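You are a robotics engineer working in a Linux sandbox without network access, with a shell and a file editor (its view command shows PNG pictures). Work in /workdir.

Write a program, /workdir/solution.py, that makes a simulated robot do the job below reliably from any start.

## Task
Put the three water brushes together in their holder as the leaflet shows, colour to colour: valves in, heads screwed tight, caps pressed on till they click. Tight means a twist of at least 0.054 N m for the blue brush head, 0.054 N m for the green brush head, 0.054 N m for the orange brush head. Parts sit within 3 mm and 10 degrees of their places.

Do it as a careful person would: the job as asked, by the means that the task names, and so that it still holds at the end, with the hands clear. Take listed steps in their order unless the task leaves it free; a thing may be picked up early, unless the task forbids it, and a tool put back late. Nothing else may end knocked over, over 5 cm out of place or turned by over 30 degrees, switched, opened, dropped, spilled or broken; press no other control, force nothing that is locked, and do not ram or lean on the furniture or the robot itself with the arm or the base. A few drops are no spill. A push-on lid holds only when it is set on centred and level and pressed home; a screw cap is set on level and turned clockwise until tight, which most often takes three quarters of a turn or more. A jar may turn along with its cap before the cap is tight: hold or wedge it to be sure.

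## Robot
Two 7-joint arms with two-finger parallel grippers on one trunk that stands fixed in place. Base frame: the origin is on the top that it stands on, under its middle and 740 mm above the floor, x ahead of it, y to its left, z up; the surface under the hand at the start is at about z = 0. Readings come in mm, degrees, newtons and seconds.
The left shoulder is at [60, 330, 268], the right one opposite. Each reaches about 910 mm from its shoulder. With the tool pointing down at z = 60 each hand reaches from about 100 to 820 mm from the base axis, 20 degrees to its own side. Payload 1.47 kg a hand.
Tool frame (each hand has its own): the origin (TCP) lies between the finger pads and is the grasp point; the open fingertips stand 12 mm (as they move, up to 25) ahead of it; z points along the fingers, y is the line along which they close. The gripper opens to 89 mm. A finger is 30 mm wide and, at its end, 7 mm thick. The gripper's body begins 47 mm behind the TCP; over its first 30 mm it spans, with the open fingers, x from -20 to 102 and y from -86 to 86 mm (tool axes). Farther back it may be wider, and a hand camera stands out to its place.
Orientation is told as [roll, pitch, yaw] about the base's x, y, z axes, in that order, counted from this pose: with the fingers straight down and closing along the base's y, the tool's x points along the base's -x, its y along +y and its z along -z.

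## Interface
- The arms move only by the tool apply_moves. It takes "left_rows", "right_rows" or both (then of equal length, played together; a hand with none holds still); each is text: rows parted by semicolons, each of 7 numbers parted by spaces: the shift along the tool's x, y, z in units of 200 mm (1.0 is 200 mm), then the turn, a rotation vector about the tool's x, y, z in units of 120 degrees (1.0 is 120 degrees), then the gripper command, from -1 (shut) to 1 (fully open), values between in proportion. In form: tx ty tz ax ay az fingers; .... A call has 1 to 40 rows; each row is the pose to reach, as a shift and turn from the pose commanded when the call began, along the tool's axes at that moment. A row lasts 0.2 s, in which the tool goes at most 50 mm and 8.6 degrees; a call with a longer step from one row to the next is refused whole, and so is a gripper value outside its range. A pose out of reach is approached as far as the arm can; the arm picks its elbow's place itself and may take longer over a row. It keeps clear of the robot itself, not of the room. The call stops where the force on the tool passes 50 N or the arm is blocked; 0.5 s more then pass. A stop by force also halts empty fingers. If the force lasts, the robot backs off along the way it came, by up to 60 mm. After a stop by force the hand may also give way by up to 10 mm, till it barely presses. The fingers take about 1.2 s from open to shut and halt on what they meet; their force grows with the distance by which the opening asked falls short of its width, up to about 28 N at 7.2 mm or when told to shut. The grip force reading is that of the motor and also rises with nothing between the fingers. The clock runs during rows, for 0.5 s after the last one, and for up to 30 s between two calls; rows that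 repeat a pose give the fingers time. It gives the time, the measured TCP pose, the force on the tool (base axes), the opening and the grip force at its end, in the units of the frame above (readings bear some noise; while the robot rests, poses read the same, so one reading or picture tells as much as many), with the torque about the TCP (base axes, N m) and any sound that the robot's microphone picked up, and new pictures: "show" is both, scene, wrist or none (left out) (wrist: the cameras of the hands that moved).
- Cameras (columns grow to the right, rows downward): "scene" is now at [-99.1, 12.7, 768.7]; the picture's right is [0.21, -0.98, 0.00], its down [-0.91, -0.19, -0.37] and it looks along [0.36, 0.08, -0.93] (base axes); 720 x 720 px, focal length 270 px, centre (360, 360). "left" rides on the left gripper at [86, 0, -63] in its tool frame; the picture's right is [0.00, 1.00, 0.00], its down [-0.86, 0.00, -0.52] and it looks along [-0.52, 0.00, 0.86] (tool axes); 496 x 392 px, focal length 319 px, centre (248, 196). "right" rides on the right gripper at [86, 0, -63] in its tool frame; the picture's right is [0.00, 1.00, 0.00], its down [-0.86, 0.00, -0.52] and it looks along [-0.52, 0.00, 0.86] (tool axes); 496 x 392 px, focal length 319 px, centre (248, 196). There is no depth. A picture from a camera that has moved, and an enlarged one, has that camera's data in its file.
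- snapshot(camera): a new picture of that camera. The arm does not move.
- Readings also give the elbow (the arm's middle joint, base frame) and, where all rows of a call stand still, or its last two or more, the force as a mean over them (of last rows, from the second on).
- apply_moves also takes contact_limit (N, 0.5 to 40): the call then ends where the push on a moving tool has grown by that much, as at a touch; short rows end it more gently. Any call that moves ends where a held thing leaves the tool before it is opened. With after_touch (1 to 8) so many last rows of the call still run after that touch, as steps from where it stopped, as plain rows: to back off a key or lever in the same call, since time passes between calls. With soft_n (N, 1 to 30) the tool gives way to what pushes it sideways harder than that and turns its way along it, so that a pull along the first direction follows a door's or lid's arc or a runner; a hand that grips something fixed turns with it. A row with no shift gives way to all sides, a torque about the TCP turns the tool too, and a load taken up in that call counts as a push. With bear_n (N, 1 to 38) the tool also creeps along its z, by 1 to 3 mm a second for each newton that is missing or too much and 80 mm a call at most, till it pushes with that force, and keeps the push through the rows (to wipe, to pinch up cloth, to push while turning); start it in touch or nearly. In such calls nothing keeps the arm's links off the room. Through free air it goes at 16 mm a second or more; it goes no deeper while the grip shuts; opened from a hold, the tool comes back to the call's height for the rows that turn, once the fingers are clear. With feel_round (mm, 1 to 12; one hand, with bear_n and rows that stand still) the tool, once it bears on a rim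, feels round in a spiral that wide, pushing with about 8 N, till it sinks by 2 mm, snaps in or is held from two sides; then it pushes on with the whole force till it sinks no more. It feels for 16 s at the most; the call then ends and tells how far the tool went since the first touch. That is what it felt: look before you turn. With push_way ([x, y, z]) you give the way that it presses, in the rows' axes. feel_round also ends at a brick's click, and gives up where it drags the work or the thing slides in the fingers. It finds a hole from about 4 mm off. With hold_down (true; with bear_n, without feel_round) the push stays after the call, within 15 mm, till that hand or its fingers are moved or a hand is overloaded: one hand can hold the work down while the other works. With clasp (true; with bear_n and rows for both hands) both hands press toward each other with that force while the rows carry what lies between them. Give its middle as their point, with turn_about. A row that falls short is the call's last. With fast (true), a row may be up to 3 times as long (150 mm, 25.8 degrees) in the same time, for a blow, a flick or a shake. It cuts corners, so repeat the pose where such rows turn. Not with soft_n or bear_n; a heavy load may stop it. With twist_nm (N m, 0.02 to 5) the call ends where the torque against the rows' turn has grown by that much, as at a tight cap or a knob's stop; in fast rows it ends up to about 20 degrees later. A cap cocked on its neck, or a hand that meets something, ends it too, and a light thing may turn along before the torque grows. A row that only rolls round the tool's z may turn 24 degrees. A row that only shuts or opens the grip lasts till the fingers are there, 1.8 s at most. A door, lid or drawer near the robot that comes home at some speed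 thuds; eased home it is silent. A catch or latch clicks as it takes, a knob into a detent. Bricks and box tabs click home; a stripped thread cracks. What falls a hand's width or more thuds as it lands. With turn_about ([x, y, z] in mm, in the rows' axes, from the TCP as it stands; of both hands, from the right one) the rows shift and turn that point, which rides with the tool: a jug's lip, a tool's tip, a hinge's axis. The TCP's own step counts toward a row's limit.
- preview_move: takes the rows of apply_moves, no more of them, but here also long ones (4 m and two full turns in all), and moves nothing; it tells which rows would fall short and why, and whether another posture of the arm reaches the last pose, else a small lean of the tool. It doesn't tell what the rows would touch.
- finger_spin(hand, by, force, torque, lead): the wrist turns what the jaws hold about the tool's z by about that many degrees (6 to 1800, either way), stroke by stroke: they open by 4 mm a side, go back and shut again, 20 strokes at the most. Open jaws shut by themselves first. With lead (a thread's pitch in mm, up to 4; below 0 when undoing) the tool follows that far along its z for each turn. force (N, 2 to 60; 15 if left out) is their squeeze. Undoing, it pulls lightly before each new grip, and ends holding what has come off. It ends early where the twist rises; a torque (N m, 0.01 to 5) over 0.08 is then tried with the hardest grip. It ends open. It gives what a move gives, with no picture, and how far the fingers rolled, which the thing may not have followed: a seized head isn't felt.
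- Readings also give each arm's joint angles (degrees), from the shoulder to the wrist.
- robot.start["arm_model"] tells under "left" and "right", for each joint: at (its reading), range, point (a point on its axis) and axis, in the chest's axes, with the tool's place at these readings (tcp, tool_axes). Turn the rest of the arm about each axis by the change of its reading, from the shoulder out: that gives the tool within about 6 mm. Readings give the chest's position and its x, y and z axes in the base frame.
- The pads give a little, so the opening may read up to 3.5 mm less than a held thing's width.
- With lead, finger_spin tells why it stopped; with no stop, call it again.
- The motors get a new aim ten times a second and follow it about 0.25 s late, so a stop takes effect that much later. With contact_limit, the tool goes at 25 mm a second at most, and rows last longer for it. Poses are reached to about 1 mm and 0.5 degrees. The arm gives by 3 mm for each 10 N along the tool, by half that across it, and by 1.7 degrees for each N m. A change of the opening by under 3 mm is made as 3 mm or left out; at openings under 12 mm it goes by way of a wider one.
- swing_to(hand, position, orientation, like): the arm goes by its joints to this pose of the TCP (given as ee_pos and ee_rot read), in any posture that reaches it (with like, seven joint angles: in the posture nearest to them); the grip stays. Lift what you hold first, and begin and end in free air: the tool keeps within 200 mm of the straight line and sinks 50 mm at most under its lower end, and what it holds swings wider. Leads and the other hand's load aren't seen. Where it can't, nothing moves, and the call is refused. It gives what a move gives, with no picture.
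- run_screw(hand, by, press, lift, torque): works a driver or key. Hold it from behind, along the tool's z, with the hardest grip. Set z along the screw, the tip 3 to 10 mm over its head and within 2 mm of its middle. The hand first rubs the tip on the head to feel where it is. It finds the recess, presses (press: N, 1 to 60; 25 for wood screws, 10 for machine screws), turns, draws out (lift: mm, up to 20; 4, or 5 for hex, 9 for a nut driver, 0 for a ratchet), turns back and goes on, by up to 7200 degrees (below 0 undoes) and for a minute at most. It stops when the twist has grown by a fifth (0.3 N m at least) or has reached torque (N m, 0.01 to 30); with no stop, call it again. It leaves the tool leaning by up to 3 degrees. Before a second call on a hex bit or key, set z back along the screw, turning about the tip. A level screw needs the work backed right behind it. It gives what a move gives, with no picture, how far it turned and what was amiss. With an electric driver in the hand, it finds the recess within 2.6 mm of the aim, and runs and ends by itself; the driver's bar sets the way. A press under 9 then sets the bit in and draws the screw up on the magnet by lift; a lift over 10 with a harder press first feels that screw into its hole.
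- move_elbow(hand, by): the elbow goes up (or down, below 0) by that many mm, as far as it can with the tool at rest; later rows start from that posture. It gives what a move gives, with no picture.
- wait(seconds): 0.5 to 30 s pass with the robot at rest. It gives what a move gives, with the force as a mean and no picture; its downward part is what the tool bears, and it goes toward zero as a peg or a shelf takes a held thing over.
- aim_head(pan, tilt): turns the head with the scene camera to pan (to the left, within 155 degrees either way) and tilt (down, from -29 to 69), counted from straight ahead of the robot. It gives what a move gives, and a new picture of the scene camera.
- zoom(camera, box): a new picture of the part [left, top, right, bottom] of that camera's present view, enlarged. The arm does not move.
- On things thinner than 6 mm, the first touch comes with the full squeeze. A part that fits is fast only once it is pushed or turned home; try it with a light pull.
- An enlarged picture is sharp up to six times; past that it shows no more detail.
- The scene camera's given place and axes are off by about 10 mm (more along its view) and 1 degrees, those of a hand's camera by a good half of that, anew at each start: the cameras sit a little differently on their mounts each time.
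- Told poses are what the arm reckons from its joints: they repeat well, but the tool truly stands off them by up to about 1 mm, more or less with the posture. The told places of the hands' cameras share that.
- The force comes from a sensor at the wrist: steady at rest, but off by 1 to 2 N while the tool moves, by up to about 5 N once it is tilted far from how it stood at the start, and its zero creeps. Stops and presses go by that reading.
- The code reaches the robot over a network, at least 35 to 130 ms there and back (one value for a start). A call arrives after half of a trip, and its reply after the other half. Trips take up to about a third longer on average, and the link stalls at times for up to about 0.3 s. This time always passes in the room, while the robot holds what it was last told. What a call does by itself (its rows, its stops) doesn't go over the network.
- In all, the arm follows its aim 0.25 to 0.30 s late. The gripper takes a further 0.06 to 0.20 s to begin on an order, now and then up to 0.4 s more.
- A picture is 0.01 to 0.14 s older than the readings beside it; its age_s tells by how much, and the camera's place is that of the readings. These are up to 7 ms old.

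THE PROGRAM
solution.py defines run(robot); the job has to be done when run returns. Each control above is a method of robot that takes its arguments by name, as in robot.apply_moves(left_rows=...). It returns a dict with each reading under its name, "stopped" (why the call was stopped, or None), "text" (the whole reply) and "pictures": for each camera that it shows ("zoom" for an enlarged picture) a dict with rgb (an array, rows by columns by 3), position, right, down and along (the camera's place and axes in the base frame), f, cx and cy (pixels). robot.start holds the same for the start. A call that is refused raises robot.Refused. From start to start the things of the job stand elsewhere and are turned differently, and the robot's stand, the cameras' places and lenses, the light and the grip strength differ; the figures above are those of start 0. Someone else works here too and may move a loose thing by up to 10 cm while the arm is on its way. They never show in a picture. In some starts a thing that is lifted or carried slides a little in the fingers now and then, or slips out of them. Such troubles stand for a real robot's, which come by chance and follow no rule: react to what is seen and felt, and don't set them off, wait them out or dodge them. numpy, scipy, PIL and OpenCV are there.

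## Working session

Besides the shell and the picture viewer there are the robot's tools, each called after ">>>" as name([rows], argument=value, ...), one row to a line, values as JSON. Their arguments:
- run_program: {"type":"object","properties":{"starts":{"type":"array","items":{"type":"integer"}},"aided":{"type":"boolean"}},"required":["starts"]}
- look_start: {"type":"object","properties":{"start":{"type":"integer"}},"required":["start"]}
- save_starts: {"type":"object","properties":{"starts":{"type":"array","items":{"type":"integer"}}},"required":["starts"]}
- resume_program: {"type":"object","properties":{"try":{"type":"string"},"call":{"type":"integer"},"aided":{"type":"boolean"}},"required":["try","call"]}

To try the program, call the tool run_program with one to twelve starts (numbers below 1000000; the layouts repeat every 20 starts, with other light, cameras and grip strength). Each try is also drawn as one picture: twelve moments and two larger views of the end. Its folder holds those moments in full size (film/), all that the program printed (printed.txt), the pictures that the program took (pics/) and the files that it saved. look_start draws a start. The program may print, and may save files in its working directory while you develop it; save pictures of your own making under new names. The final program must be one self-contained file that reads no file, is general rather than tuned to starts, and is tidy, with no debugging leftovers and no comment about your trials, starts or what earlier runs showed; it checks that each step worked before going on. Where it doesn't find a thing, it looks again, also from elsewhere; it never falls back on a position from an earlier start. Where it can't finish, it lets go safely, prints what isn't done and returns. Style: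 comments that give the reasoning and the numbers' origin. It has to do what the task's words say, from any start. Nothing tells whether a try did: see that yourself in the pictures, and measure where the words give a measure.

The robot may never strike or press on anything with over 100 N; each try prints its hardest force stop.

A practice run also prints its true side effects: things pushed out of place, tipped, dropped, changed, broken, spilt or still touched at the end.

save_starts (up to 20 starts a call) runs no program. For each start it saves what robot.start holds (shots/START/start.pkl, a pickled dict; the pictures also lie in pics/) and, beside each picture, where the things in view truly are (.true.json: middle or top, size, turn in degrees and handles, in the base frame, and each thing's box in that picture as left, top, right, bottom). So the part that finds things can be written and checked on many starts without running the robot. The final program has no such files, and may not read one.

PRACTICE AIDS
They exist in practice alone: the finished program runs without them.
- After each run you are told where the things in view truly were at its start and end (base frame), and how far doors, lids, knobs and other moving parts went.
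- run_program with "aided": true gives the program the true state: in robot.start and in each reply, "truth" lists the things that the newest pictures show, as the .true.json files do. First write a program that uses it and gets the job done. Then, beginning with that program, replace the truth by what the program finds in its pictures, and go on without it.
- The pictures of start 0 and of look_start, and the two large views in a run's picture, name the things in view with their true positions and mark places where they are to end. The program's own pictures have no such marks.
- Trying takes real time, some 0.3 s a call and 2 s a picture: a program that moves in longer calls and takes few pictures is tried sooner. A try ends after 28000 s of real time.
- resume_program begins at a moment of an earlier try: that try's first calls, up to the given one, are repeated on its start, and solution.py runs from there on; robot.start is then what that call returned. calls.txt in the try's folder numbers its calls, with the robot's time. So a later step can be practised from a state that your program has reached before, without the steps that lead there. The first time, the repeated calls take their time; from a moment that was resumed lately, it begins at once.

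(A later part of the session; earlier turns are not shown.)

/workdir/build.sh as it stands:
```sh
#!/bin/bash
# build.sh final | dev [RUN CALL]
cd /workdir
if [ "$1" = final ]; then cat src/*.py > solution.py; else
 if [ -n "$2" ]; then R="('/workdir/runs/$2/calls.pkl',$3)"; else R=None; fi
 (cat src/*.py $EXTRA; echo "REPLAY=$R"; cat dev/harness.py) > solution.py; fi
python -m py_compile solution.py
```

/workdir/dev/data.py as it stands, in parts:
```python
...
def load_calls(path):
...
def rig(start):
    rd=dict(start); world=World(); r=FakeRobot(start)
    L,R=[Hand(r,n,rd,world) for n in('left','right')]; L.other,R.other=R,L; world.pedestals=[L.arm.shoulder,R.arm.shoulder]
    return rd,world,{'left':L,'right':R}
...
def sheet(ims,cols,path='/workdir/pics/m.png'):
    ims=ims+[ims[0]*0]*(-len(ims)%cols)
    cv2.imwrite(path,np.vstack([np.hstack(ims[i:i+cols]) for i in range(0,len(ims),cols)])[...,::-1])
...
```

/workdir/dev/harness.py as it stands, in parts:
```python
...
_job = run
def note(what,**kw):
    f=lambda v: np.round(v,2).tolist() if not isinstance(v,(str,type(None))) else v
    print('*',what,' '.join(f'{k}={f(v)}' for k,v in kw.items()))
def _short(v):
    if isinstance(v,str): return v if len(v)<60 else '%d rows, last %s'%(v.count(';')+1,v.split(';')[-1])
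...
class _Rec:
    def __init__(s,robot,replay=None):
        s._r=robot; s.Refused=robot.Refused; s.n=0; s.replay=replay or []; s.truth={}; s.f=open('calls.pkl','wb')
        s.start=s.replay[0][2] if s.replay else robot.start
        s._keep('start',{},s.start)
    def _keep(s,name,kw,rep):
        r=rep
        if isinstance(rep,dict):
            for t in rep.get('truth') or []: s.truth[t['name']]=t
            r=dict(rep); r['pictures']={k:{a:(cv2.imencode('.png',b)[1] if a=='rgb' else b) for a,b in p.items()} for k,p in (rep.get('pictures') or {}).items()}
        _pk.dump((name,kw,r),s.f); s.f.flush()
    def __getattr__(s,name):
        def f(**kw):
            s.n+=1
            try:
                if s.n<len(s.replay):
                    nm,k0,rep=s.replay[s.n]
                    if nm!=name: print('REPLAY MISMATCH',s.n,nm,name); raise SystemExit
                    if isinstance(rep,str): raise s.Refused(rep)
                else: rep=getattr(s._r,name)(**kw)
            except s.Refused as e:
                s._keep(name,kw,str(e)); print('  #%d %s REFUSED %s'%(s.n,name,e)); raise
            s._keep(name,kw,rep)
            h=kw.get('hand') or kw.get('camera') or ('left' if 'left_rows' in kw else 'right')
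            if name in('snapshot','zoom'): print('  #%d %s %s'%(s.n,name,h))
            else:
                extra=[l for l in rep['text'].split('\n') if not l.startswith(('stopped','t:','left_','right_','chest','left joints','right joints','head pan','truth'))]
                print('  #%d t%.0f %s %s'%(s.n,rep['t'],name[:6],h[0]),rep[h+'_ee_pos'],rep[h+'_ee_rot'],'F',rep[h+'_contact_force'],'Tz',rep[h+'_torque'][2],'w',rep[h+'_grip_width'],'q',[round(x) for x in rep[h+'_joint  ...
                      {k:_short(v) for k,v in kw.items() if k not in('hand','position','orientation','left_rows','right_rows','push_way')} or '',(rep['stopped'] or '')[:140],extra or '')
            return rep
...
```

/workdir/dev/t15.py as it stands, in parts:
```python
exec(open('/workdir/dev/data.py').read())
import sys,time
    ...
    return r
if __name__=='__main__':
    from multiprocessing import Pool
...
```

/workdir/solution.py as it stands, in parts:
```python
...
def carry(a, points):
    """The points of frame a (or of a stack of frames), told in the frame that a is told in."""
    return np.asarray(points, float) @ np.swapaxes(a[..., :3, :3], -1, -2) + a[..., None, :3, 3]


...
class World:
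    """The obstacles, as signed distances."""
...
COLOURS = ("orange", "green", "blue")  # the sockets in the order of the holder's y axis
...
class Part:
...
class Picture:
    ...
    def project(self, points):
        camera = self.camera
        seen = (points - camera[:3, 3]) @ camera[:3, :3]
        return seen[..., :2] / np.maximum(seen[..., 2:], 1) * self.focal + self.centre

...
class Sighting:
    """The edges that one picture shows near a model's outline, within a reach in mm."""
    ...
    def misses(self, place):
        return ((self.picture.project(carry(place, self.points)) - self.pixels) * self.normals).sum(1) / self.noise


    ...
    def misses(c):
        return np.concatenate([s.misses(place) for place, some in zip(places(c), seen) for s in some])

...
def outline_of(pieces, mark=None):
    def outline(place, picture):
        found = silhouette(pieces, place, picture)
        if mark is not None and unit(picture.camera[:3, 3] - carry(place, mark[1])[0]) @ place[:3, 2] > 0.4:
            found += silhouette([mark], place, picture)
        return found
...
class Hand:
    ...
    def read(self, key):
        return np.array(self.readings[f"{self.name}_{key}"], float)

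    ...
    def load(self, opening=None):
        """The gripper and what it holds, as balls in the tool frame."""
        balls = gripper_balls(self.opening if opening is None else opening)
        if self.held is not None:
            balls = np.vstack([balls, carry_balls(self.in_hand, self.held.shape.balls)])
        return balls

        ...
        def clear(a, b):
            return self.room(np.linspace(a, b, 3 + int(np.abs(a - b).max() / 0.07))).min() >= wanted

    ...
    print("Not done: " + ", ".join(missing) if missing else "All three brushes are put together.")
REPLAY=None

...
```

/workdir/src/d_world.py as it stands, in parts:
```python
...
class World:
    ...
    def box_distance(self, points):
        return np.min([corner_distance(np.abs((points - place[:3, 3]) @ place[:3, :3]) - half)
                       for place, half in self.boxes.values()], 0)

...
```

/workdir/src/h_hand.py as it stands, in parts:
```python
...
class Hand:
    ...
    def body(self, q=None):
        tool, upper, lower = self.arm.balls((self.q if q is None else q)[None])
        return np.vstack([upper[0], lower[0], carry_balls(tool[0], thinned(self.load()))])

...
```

```bash
cd /workdir; export OMP_NUM_THREADS=1; python - <<'E'
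s=open('dev/harness.py').read()
s=s.replace('''def note(what,**kw):
    f=lambda v: np.round(v,2).tolist() if not isinstance(v,(str,type(None))) else v
    print('*',what,' '.join(f'{k}={f(v)}' for k,v in kw.items()))
''','''_fit0,_fits,_Picture0,_cases,_world=fit,[],Picture,[],[]
class Picture(_Picture0):
    def __init__(s,data,hand):
        _Picture0.__init__(s,data,hand); s.call=data.get('call'); s.tool=hand.tool; _world[:]=[hand.world]
def fit(outline,start,pictures,spread,reaches,hidden=None,pivot=0.0,slack=0.7):
    r=_fit0(outline,start,pictures,spread,reaches,hidden,pivot,slack)
    _fits.append(dict(model={n:c.cell_contents for n,c in zip(outline.__code__.co_freevars,outline.__closure__)},start=start,spread=spread,reaches=reaches,pivot=pivot,slack=slack,place=r[0],support=r[1],
        pics=[dict(call=p.call,hand=p.hand.name,err=p.hand.camera_error,tint=p.hand.table_tint,balls=p.robot_balls.astype(np.float32),tool=p.tool) for p in pictures if len(pictures)<5]))
    return r
def note(what,**kw):
    f=lambda v: np.round(v,2).tolist() if not isinstance(v,(str,type(None))) else v
    print('*',what,' '.join(f'{k}={f(v)}' for k,v in kw.items()))
    if not _cases: _cases.append(open('cases.pkl','wb'))
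    w=_world[0] if _world else None
    _pk.dump(dict(what=what,kw=kw,call=REC.n,fits=_fits[-12:],boxes=w and w.boxes,holder=w and w.holder,parts=w and [(p.kind,p.colour,p.pose,p.seated) for p in w.parts]),_cases[0]); _cases[0].flush(); _fits.clear()
''')
s=s.replace("            s._keep(name,kw,rep)\n","            for p in (rep.get('pictures') or {}).values(): p['call']=s.n\n            s._keep(name,kw,rep)\n")
s=s.replace("if not l.startswith(('stopped',","if not l.startswith(('stopped',")
open('dev/harness.py','w').write(s)
E
cat > dev/replay.py <<'E'
# replay.py RUN : runs the present dev solution.py on the recorded replies (only valid while it makes the same calls)
import sys,os,pickle
run_=sys.argv[1]; d='/tmp/replay'; os.makedirs(d,exist_ok=True); os.chdir(d)
src=open('/workdir/solution.py').read().replace('REPLAY=None',f"REPLAY=('/workdir/runs/{run_}/calls.pkl',{sys.argv[2] if len(sys.argv)>2 else None})")
g={}; exec(compile(src,'solution.py','exec'),g)
class R:
    class Refused(Exception): pass
    def __getattr__(s,n): print('END OF RECORD',n); raise SystemExit
g['run'](R())
E
cat > dev/cases.py <<'E'
exec(open('/workdir/dev/data.py').read())
import types
class Run:
    def __init__(s,name):
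        s.dir=glob.glob(f'/workdir/runs/{name}')[0]; s.calls=[]; s.cases=[]
        for fn,out in (('calls.pkl',s.calls),('cases.pkl',s.cases)):
            with open(f'{s.dir}/{fn}','rb') as f:
                while True:
                    try: out.append(pickle.load(f))
                    except Exception: break
    def picture(s,d):
        p=dict(list(s.calls[d['call']][2]['pictures'].values())[0]); p['rgb']=cv2.imdecode(p['rgb'],1)
        q=Picture(p,types.SimpleNamespace(name=d['hand'],camera_error=d['err'],table_tint=d['tint'],opening=0,occluders=lambda:d['balls'].astype(float))); q.tool=d['tool']; q.call=d['call']
        return q
    def world(s,c):
        w=World(); w.boxes,w.holder=c['boxes'],c['holder']; w.floor=0
        for k,col,pose_,seated in c['parts']:
            p=Part(k,col); p.pose,p.seated=pose_,seated; w.parts.append(p)
        return w
    def truth(s,call): return s.calls[call][2].get('truth')
def drawn(p,model,place,hidden=None,text='',size=(372,294)):
    im=p.rgb.clip(0,255).astype(np.uint8).copy()
    sg=Sighting(outline_of(**model),place,p,0.5,hidden)
    for _,pts,_ in outline_of(**model)(place,p):
        for a in p.project(carry(place,pts)): cv2.circle(im,(int(round(a[0])),int(round(a[1]))),1,(255,255,0),-1)
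    for a,u in zip(p.project(carry(place,sg.points)),sg.sure/(1+(sg.misses(place)/1.5)**4) if len(sg.sure) else []): cv2.circle(im,(int(round(a[0])),int(round(a[1]))),1,(0,255,255) if u>.5 else (255,0,255),-1)
    cv2.putText(im,text,(4,18),0,0.6,(255,255,255),3);cv2.putText(im,text,(4,18),0,0.6,(0,0,0),1)
    return cv2.resize(im,size,interpolation=cv2.INTER_AREA)
def show(run,c,which=None,n=None,size=(372,294)):
    f=max(c['fits'],key=lambda f:f['support']) if which is None else c['fits'][which]; w=run.world(c); col=[x for x in COLOURS if x in c['what']]
    return [drawn(run.picture(d),f['model'],f['place'],functools.partial(w.hidden,brush=col[0] if col else None),f"{c['call']} {c['what'].replace('of the ','')[:26]} {f['support']:.2f}",size) for d in f['pics'][:n]]
if __name__=='__main__' and os.sys.argv[0].endswith('cases.py'):
    import sys,re
    run=Run(sys.argv[1]); a,b=(int(sys.argv[3]),int(sys.argv[4])) if len(sys.argv)>4 else (0,9999); n=int(sys.argv[5]) if len(sys.argv)>5 else None
    ims=[im for c in run.cases if re.search(sys.argv[2],c['what']) and a<=c['call']<=b and c['fits'] for im in show(run,c,n=n)]
    sheet(ims[:20],4); print(len(ims))
E
./build.sh dev; time python dev/replay.py 015_start3 | tail -2; cp /tmp/replay/cases.pkl runs/015_start3/; grep -n -B3 -A2 REFUSED runs/015_start3/log.txt | cut -c1-250; grep '^62 ' runs/015_start3/calls.txt
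```

```text
Not done: green head, blue head, orange cap, green cap, blue cap
cpu 166
59-  #59 zoom right
60-  #60 t117 swing_ r [183.6, 110.2, 260.7] [-7.3, -0.6, -80.0] F [0.2, -0.2, 0.4] Tz -0.02 w 88.8 q [59, 0, 12, 111, 6, 73, -31] {'like': [72.0, -0.3, -0.7, 111.2, 6.4, 73.2, -30.8]}  
61-  #61 t118 swing_ r [183.6, 110.2, 260.7] [-7.3, -0.6, -80.0] F [0.0, 0.0, 0.3] Tz 0.0 w 88.8 q [59, 0, 12, 111, 6, 73, -31] {'like': [72.0, -0.3, -0.7, 111.2, 6.4, 73.2, -30.8]}  
62:  #62 swing_to REFUSED it found no way there; nothing moved
63-Setback: the robot refused swing_to: it found no way there; nothing moved
64-  #63 t120 swing_ r [310.2, -340.2, 480.5] [0.0, 0.0, 179.9] F [0.3, -0.2, 0.4] Tz -0.01 w 88.8 q [-2, -34, 0, 105, 0, 110, -2] {'like': [-1.8, -34.5, -0.2, 105.0, -0.1, 109.5, -2.0]}  
62 120.5 s swing_to
real	2m46.498s
user	2m45.572s
sys	0m1.112s
```

```bash
cd /workdir; export OMP_NUM_THREADS=1; ls runs/015_start3; python dev/cases.py 015_start3 'look|seated' 0 9999 1
```

```text
calls.pkl
calls.txt
cases.pkl
film
film.png
log.txt
pics
printed.txt
solution.py
17
```

View /workdir/pics/m.png

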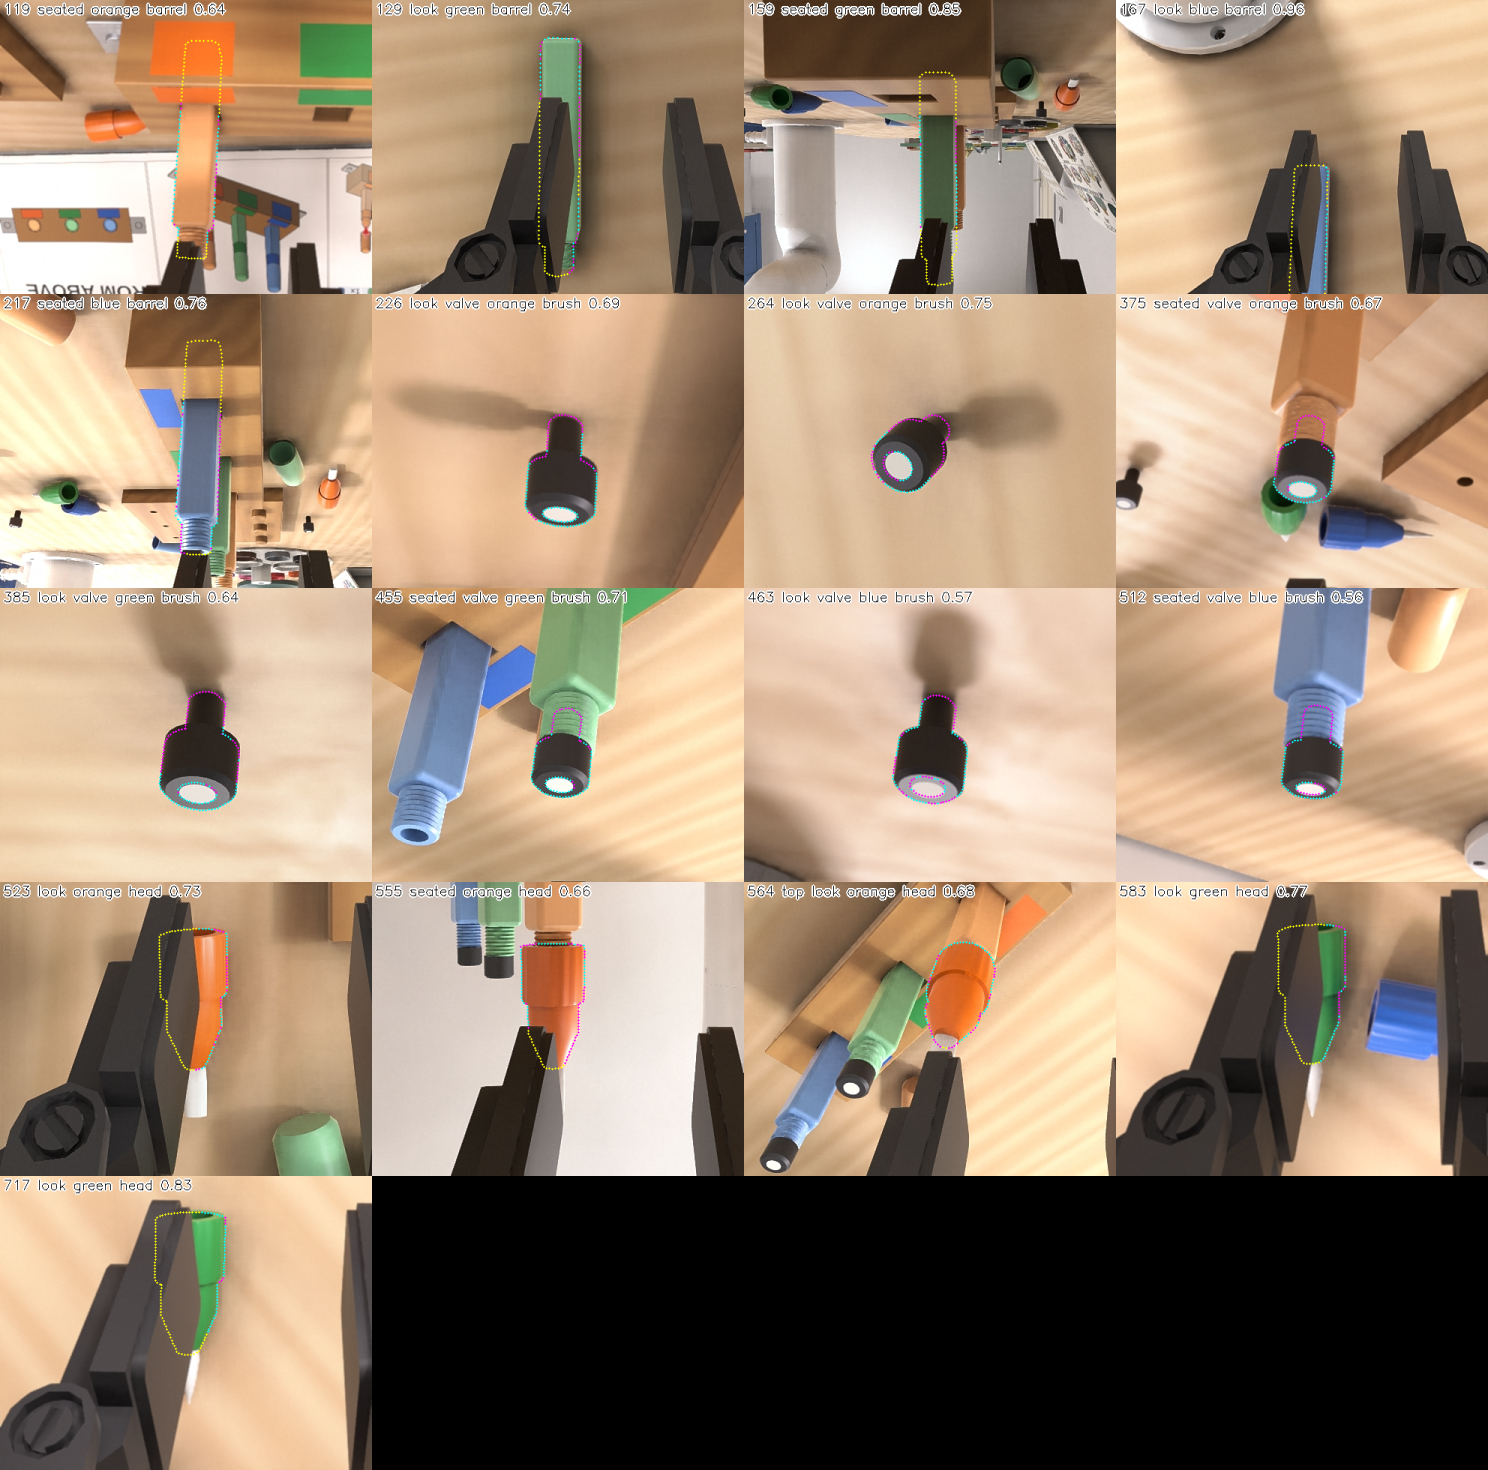

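```bash
cd /workdir; export OMP_NUM_THREADS=1; cat > /tmp/a.py <<'E'
exec(open('/workdir/dev/cases.py').read().split("if __name__")[0])
run=Run('015_start3'); ims=[]; last=None
seen=collections.Counter()
for c in run.cases:
    if c['what'].startswith(('in hand','stack')) and 'again' not in c['what']:
        seen[c['what']]+=1
        if seen[c['what']]==2 or (seen[c['what']] in(1,4) and 'valve of the orange' in c['what']): ims+=show(run,c,which=0,n=1)
sheet(ims[:20],4); print(len(ims))
E
python /tmp/a.py
```

```text
20
```

View /workdir/pics/m.png

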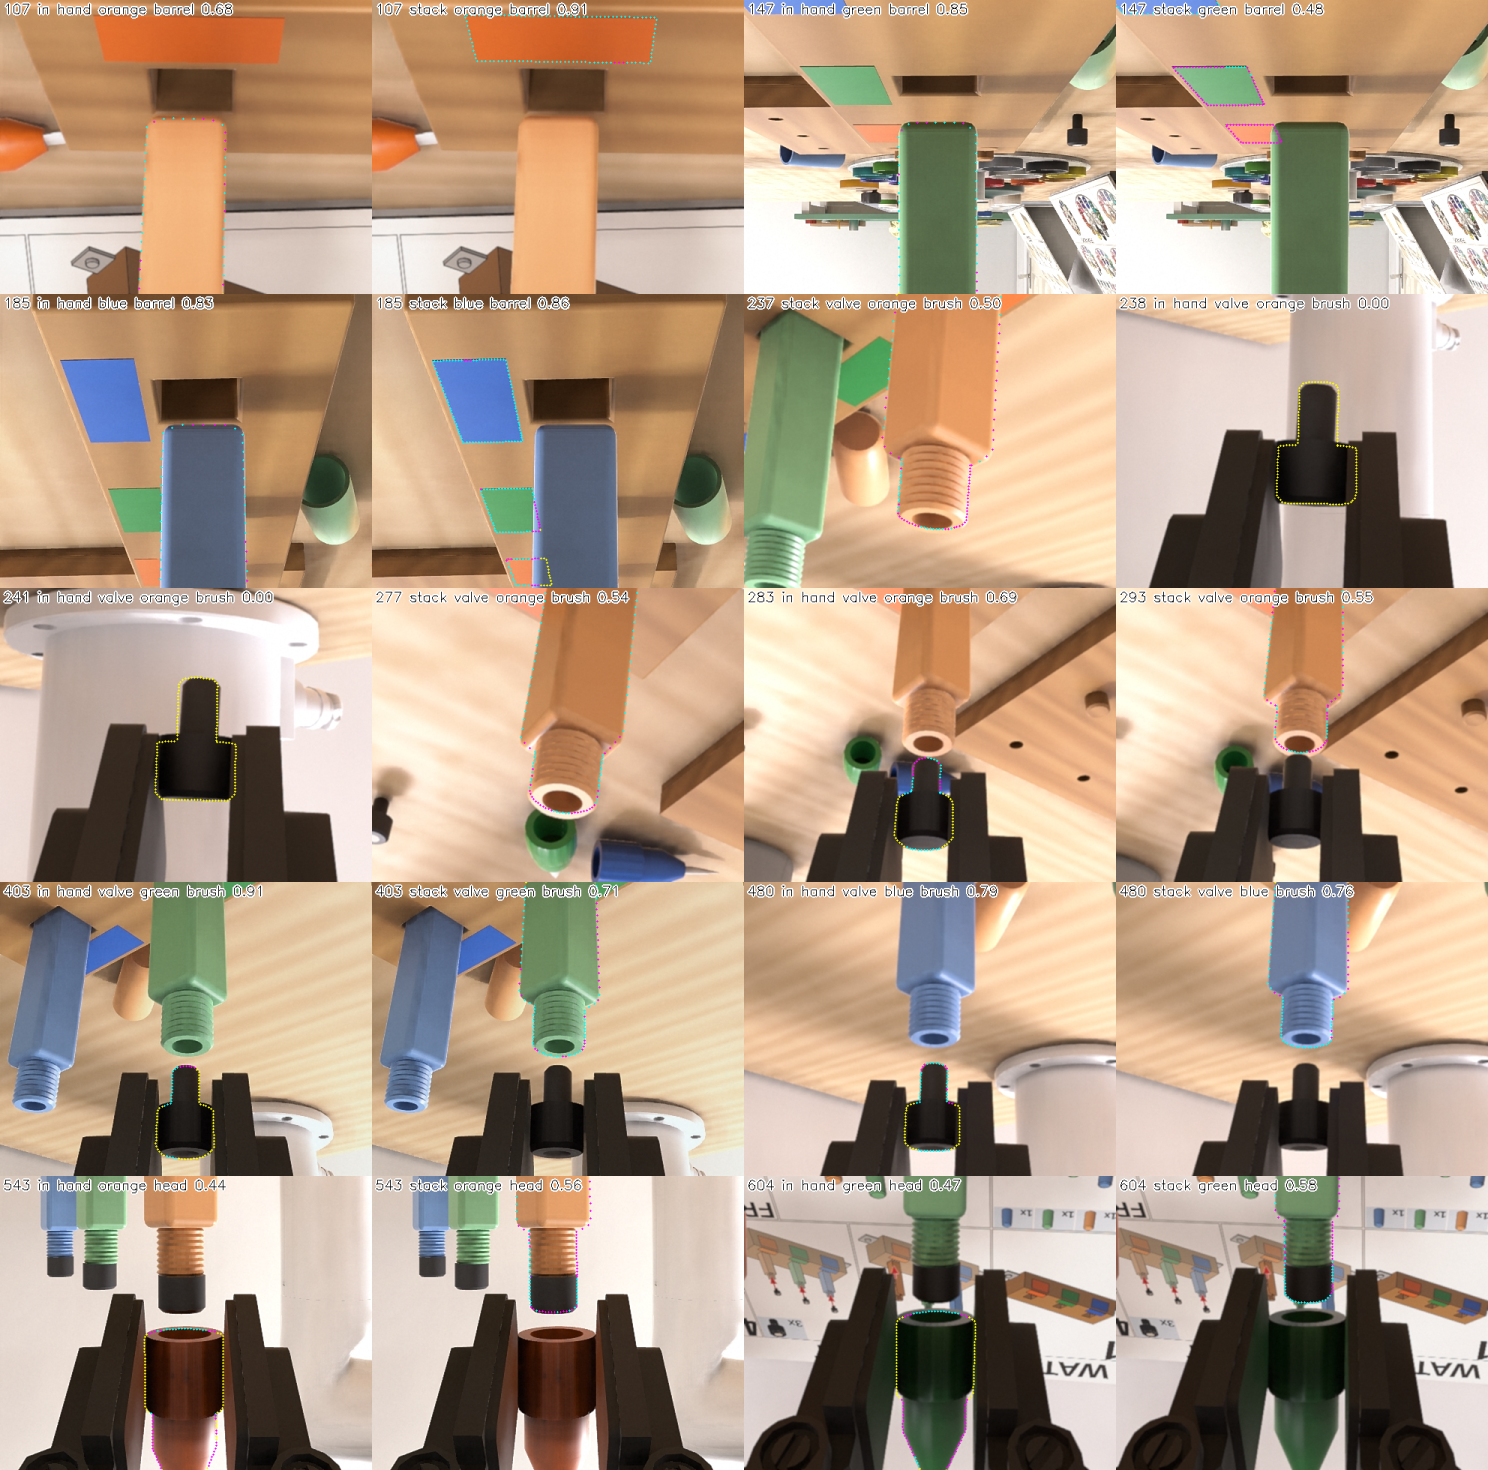

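```bash
cd /workdir; grep -n -A14 'top look' runs/015_start3/log.txt | cut -c1-330; python - <<'E'
import pickle
f=open('/workdir/runs/015_start3/calls.pkl','rb')
for i in range(63):
    c=pickle.load(f)
    if i>=58: print(i,c[0],c[1])
E
```

```text
691:* top look orange head support=0.68 moved=[-0.61, 0.2, -0.58]
692-  #565 t794 apply_ l [363.6, 84.4, 125.9] [0.1, -0.1, 135.2] F [0.0, 0.1, -0.4] Tz 0.0 w 34.5 q [38, -6, 2, 142, 0, 44, -6] {'contact_limit': 6}  
693-  #566 t856 finger l [364.9, 82.1, 122.2] [-0.3, -0.8, -14.9] F [0.1, -0.2, -0.7] Tz 0.0 w 30.0 q [32, -6, 7, 143, 1, 42, -156] {'by': 1440, 'lead': 1.5, 'torque': 0.12}  ['fingers rolled: 1050.0', 'strokes: 7']
694-* spun rolled=1050.0 z=-3.93
695-  #567 t858 apply_ l [365.9, 82.7, 121.7] [-0.6, -0.3, 55.1] F [0.3, 0.2, -0.6] Tz -0.01 w 34.1 q [28, -6, 11, 142, 1, 42, -87]   
696-  #568 t860 apply_ l [365.7, 82.4, 121.6] [-0.6, -0.3, 55.0] F [0.3, 0.0, -0.5] Tz 0.0 w 20.0 q [28, -6, 11, 142, 1, 42, -87]   
697-  #569 t867 apply_ l [365.5, 82.2, 121.9] [-0.6, -0.4, 10.7] F [0.0, 0.0, -0.7] Tz 0.11 w 20.0 q [31, -6, 8, 142, 1, 42, -131] {'twist_nm': 0.12} stopped in row 23 (left hand): the torque grew by the amount asked; the commanded pose is now the measured one 
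698-* twist twist=0.11 stopped=stopped in row 23 (left hand): the torque grew by the amount asked; the commanded pose is now the measured one
699-  #570 t869 apply_ l [365.5, 82.2, 121.8] [-0.6, -0.4, 10.7] F [0.4, -0.3, -0.9] Tz 0.0 w 34.1 q [31, -6, 8, 142, 1, 42, -131]   
700-  #571 t869 apply_ l [365.5, 82.2, 121.8] [-0.6, -0.4, 10.7] F [0.3, -0.4, -0.8] Tz 0.0 w 34.1 q [31, -6, 8, 142, 1, 42, -131]   
701-  #572 t873 apply_ l [363.4, 83.5, 181.6] [0.0, 0.0, 135.0] F [-0.1, -0.2, -0.9] Tz 0.0 w 34.1 q [21, -12, 18, 138, 5, 54, -10]   
702-Done: orange head
703-  #573 t875 apply_ l [362.7, 84.0, 201.1] [0.0, 0.0, 134.8] F [0.3, -0.4, -0.7] Tz -0.01 w 34.1 q [21, -14, 17, 136, 5, 58, -10]   
704-  #574 t877 swing_ l [310.0, 340.0, 480.4] [0.0, 0.3, 179.9] F [0.5, -0.1, -0.8] Tz 0.0 w 34.1 q [-2, -35, 0, 105, 0, 109, -2] {'like': [-1.8, -34.5, -0.2, 105.0, -0.1, 109.5, -2.1]}  
705-  #575 t878 apply_ r [310.5, -340.0, 479.9] [-0.1, 0.0, 179.8] F [-0.9, 0.9, 0.2] Tz 0.0 w 24.4 q [-2, -34, 0, 105, 0, 110, -2]   
58 swing_to {'hand': 'right', 'position': [233.31089256945182, 96.11517684621202, 162.01926898350553], 'orientation': [-11.243108674896083, -2.186489242980092, -126.87716116045348], 'like': [64.56968092057052, 2.9160185551136255, -1.3738230827648186, 125.42166712755763, 14.530199235037188, 52.719852442402896, 1.3689323353712557]}
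59 zoom {'camera': 'right', 'box': [199.0, 161.0, 282.0, 226.0]}
60 swing_to {'hand': 'right', 'position': [183.5854849864457, 110.86762739925052, 260.86438925089595], 'orientation': [-7.335513016104447, -0.5536669699106168, -79.86546229230241], 'like': [72.00446447756198, -0.26856986329609955, -0.6532507081171628, 111.23300316214737, 6.429201934382117, 73.16334620067092, -30.81598521383011]}
61 swing_to {'hand': 'right', 'position': [183.5854849864457, 110.86762739925052, 260.86438925089595], 'orientation': [-7.335513016104447, -0.5536669699106168, -79.86546229230241], 'like': [72.00446447756198, -0.26856986329609955, -0.6532507081171628, 111.23300316214737, 6.429201934382117, 73.16334620067092, -30.81598521383011]}
62 swing_to {'hand': 'right', 'position': [138.26534724398437, 118.46177209786691, 222.9567463184477], 'orientation': [-6.5032618108362845, -3.3082759046051784, -34.061467012328826], 'like': [87.96318034677812, 3.3197206422343926, -7.875640220808155, 112.67567637777536, 0.11345918472584919, 71.32093288377615, -65.7051280403464]}
```

```bash
cd /workdir; export OMP_NUM_THREADS=1; cat > /tmp/a.py <<'E'
exec(open('/workdir/dev/data.py').read())
C=load_calls('/workdir/runs/015_start3/calls.pkl')
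rd,world,H=rig(C[0][2]); out=[]
def gaps(h,q):
    b=h.body(q); o=h.other.body()
    g=np.linalg.norm(b[:,None,:3]-o[None,:,:3],axis=-1)-b[:,None,3]-o[None,:,3]; m=world.box_distance(b[:,:3])-b[:,3]
    return round(g.min()),tuple(int(v) for v in np.unravel_index(g.argmin(),g.shape)),round(m.min()),int(m.argmin())
for i,(n,k,r) in enumerate(C):
    if isinstance(r,dict): rd.update(r)
    if i==62: print('refused',gaps(H['right'],np.radians(k['like'])))
    if n in('swing_to','apply_moves') and isinstance(r,dict):
        h=H[k.get('hand') or ('left' if 'left_rows' in k else 'right')]; out.append((i,h.name)+gaps(h,h.q))
print(sorted(out,key=lambda o:o[2])[12:24]); print(sorted(out,key=lambda o:o[4])[:8])
E
python /tmp/a.py
```

```text
refused (32, (66, 4), 19, 24)
[(756, 'right', 30, (27, 4), 14, 18), (755, 'right', 31, (27, 4), 14, 18), (594, 'right', 36, (27, 4), 44, 18), (727, 'right', 37, (27, 4), 45, 18), (754, 'right', 47, (27, 4), 14, 26), (94, 'right', 53, (27, 40), 90, 16), (95, 'right', 53, (27, 40), 90, 16), (612, 'right', 56, (27, 4), 45, 18), (690, 'right', 56, (27, 4), 43, 18), (742, 'right', 56, (27, 4), 43, 18), (600, 'right', 57, (27, 4), 44, 18), (602, 'right', 57, (27, 4), 44, 18)]
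[(577, 'right', 192, (51, 4), 3, 27), (578, 'right', 224, (58, 4), 4, 27), (581, 'right', 224, (58, 4), 4, 27), (583, 'right', 224, (58, 4), 4, 27), (584, 'right', 226, (51, 2), 8, 27), (585, 'right', 225, (51, 1), 8, 27), (586, 'right', 225, (51, 1), 8, 27), (587, 'right', 227, (51, 1), 8, 27)]
```

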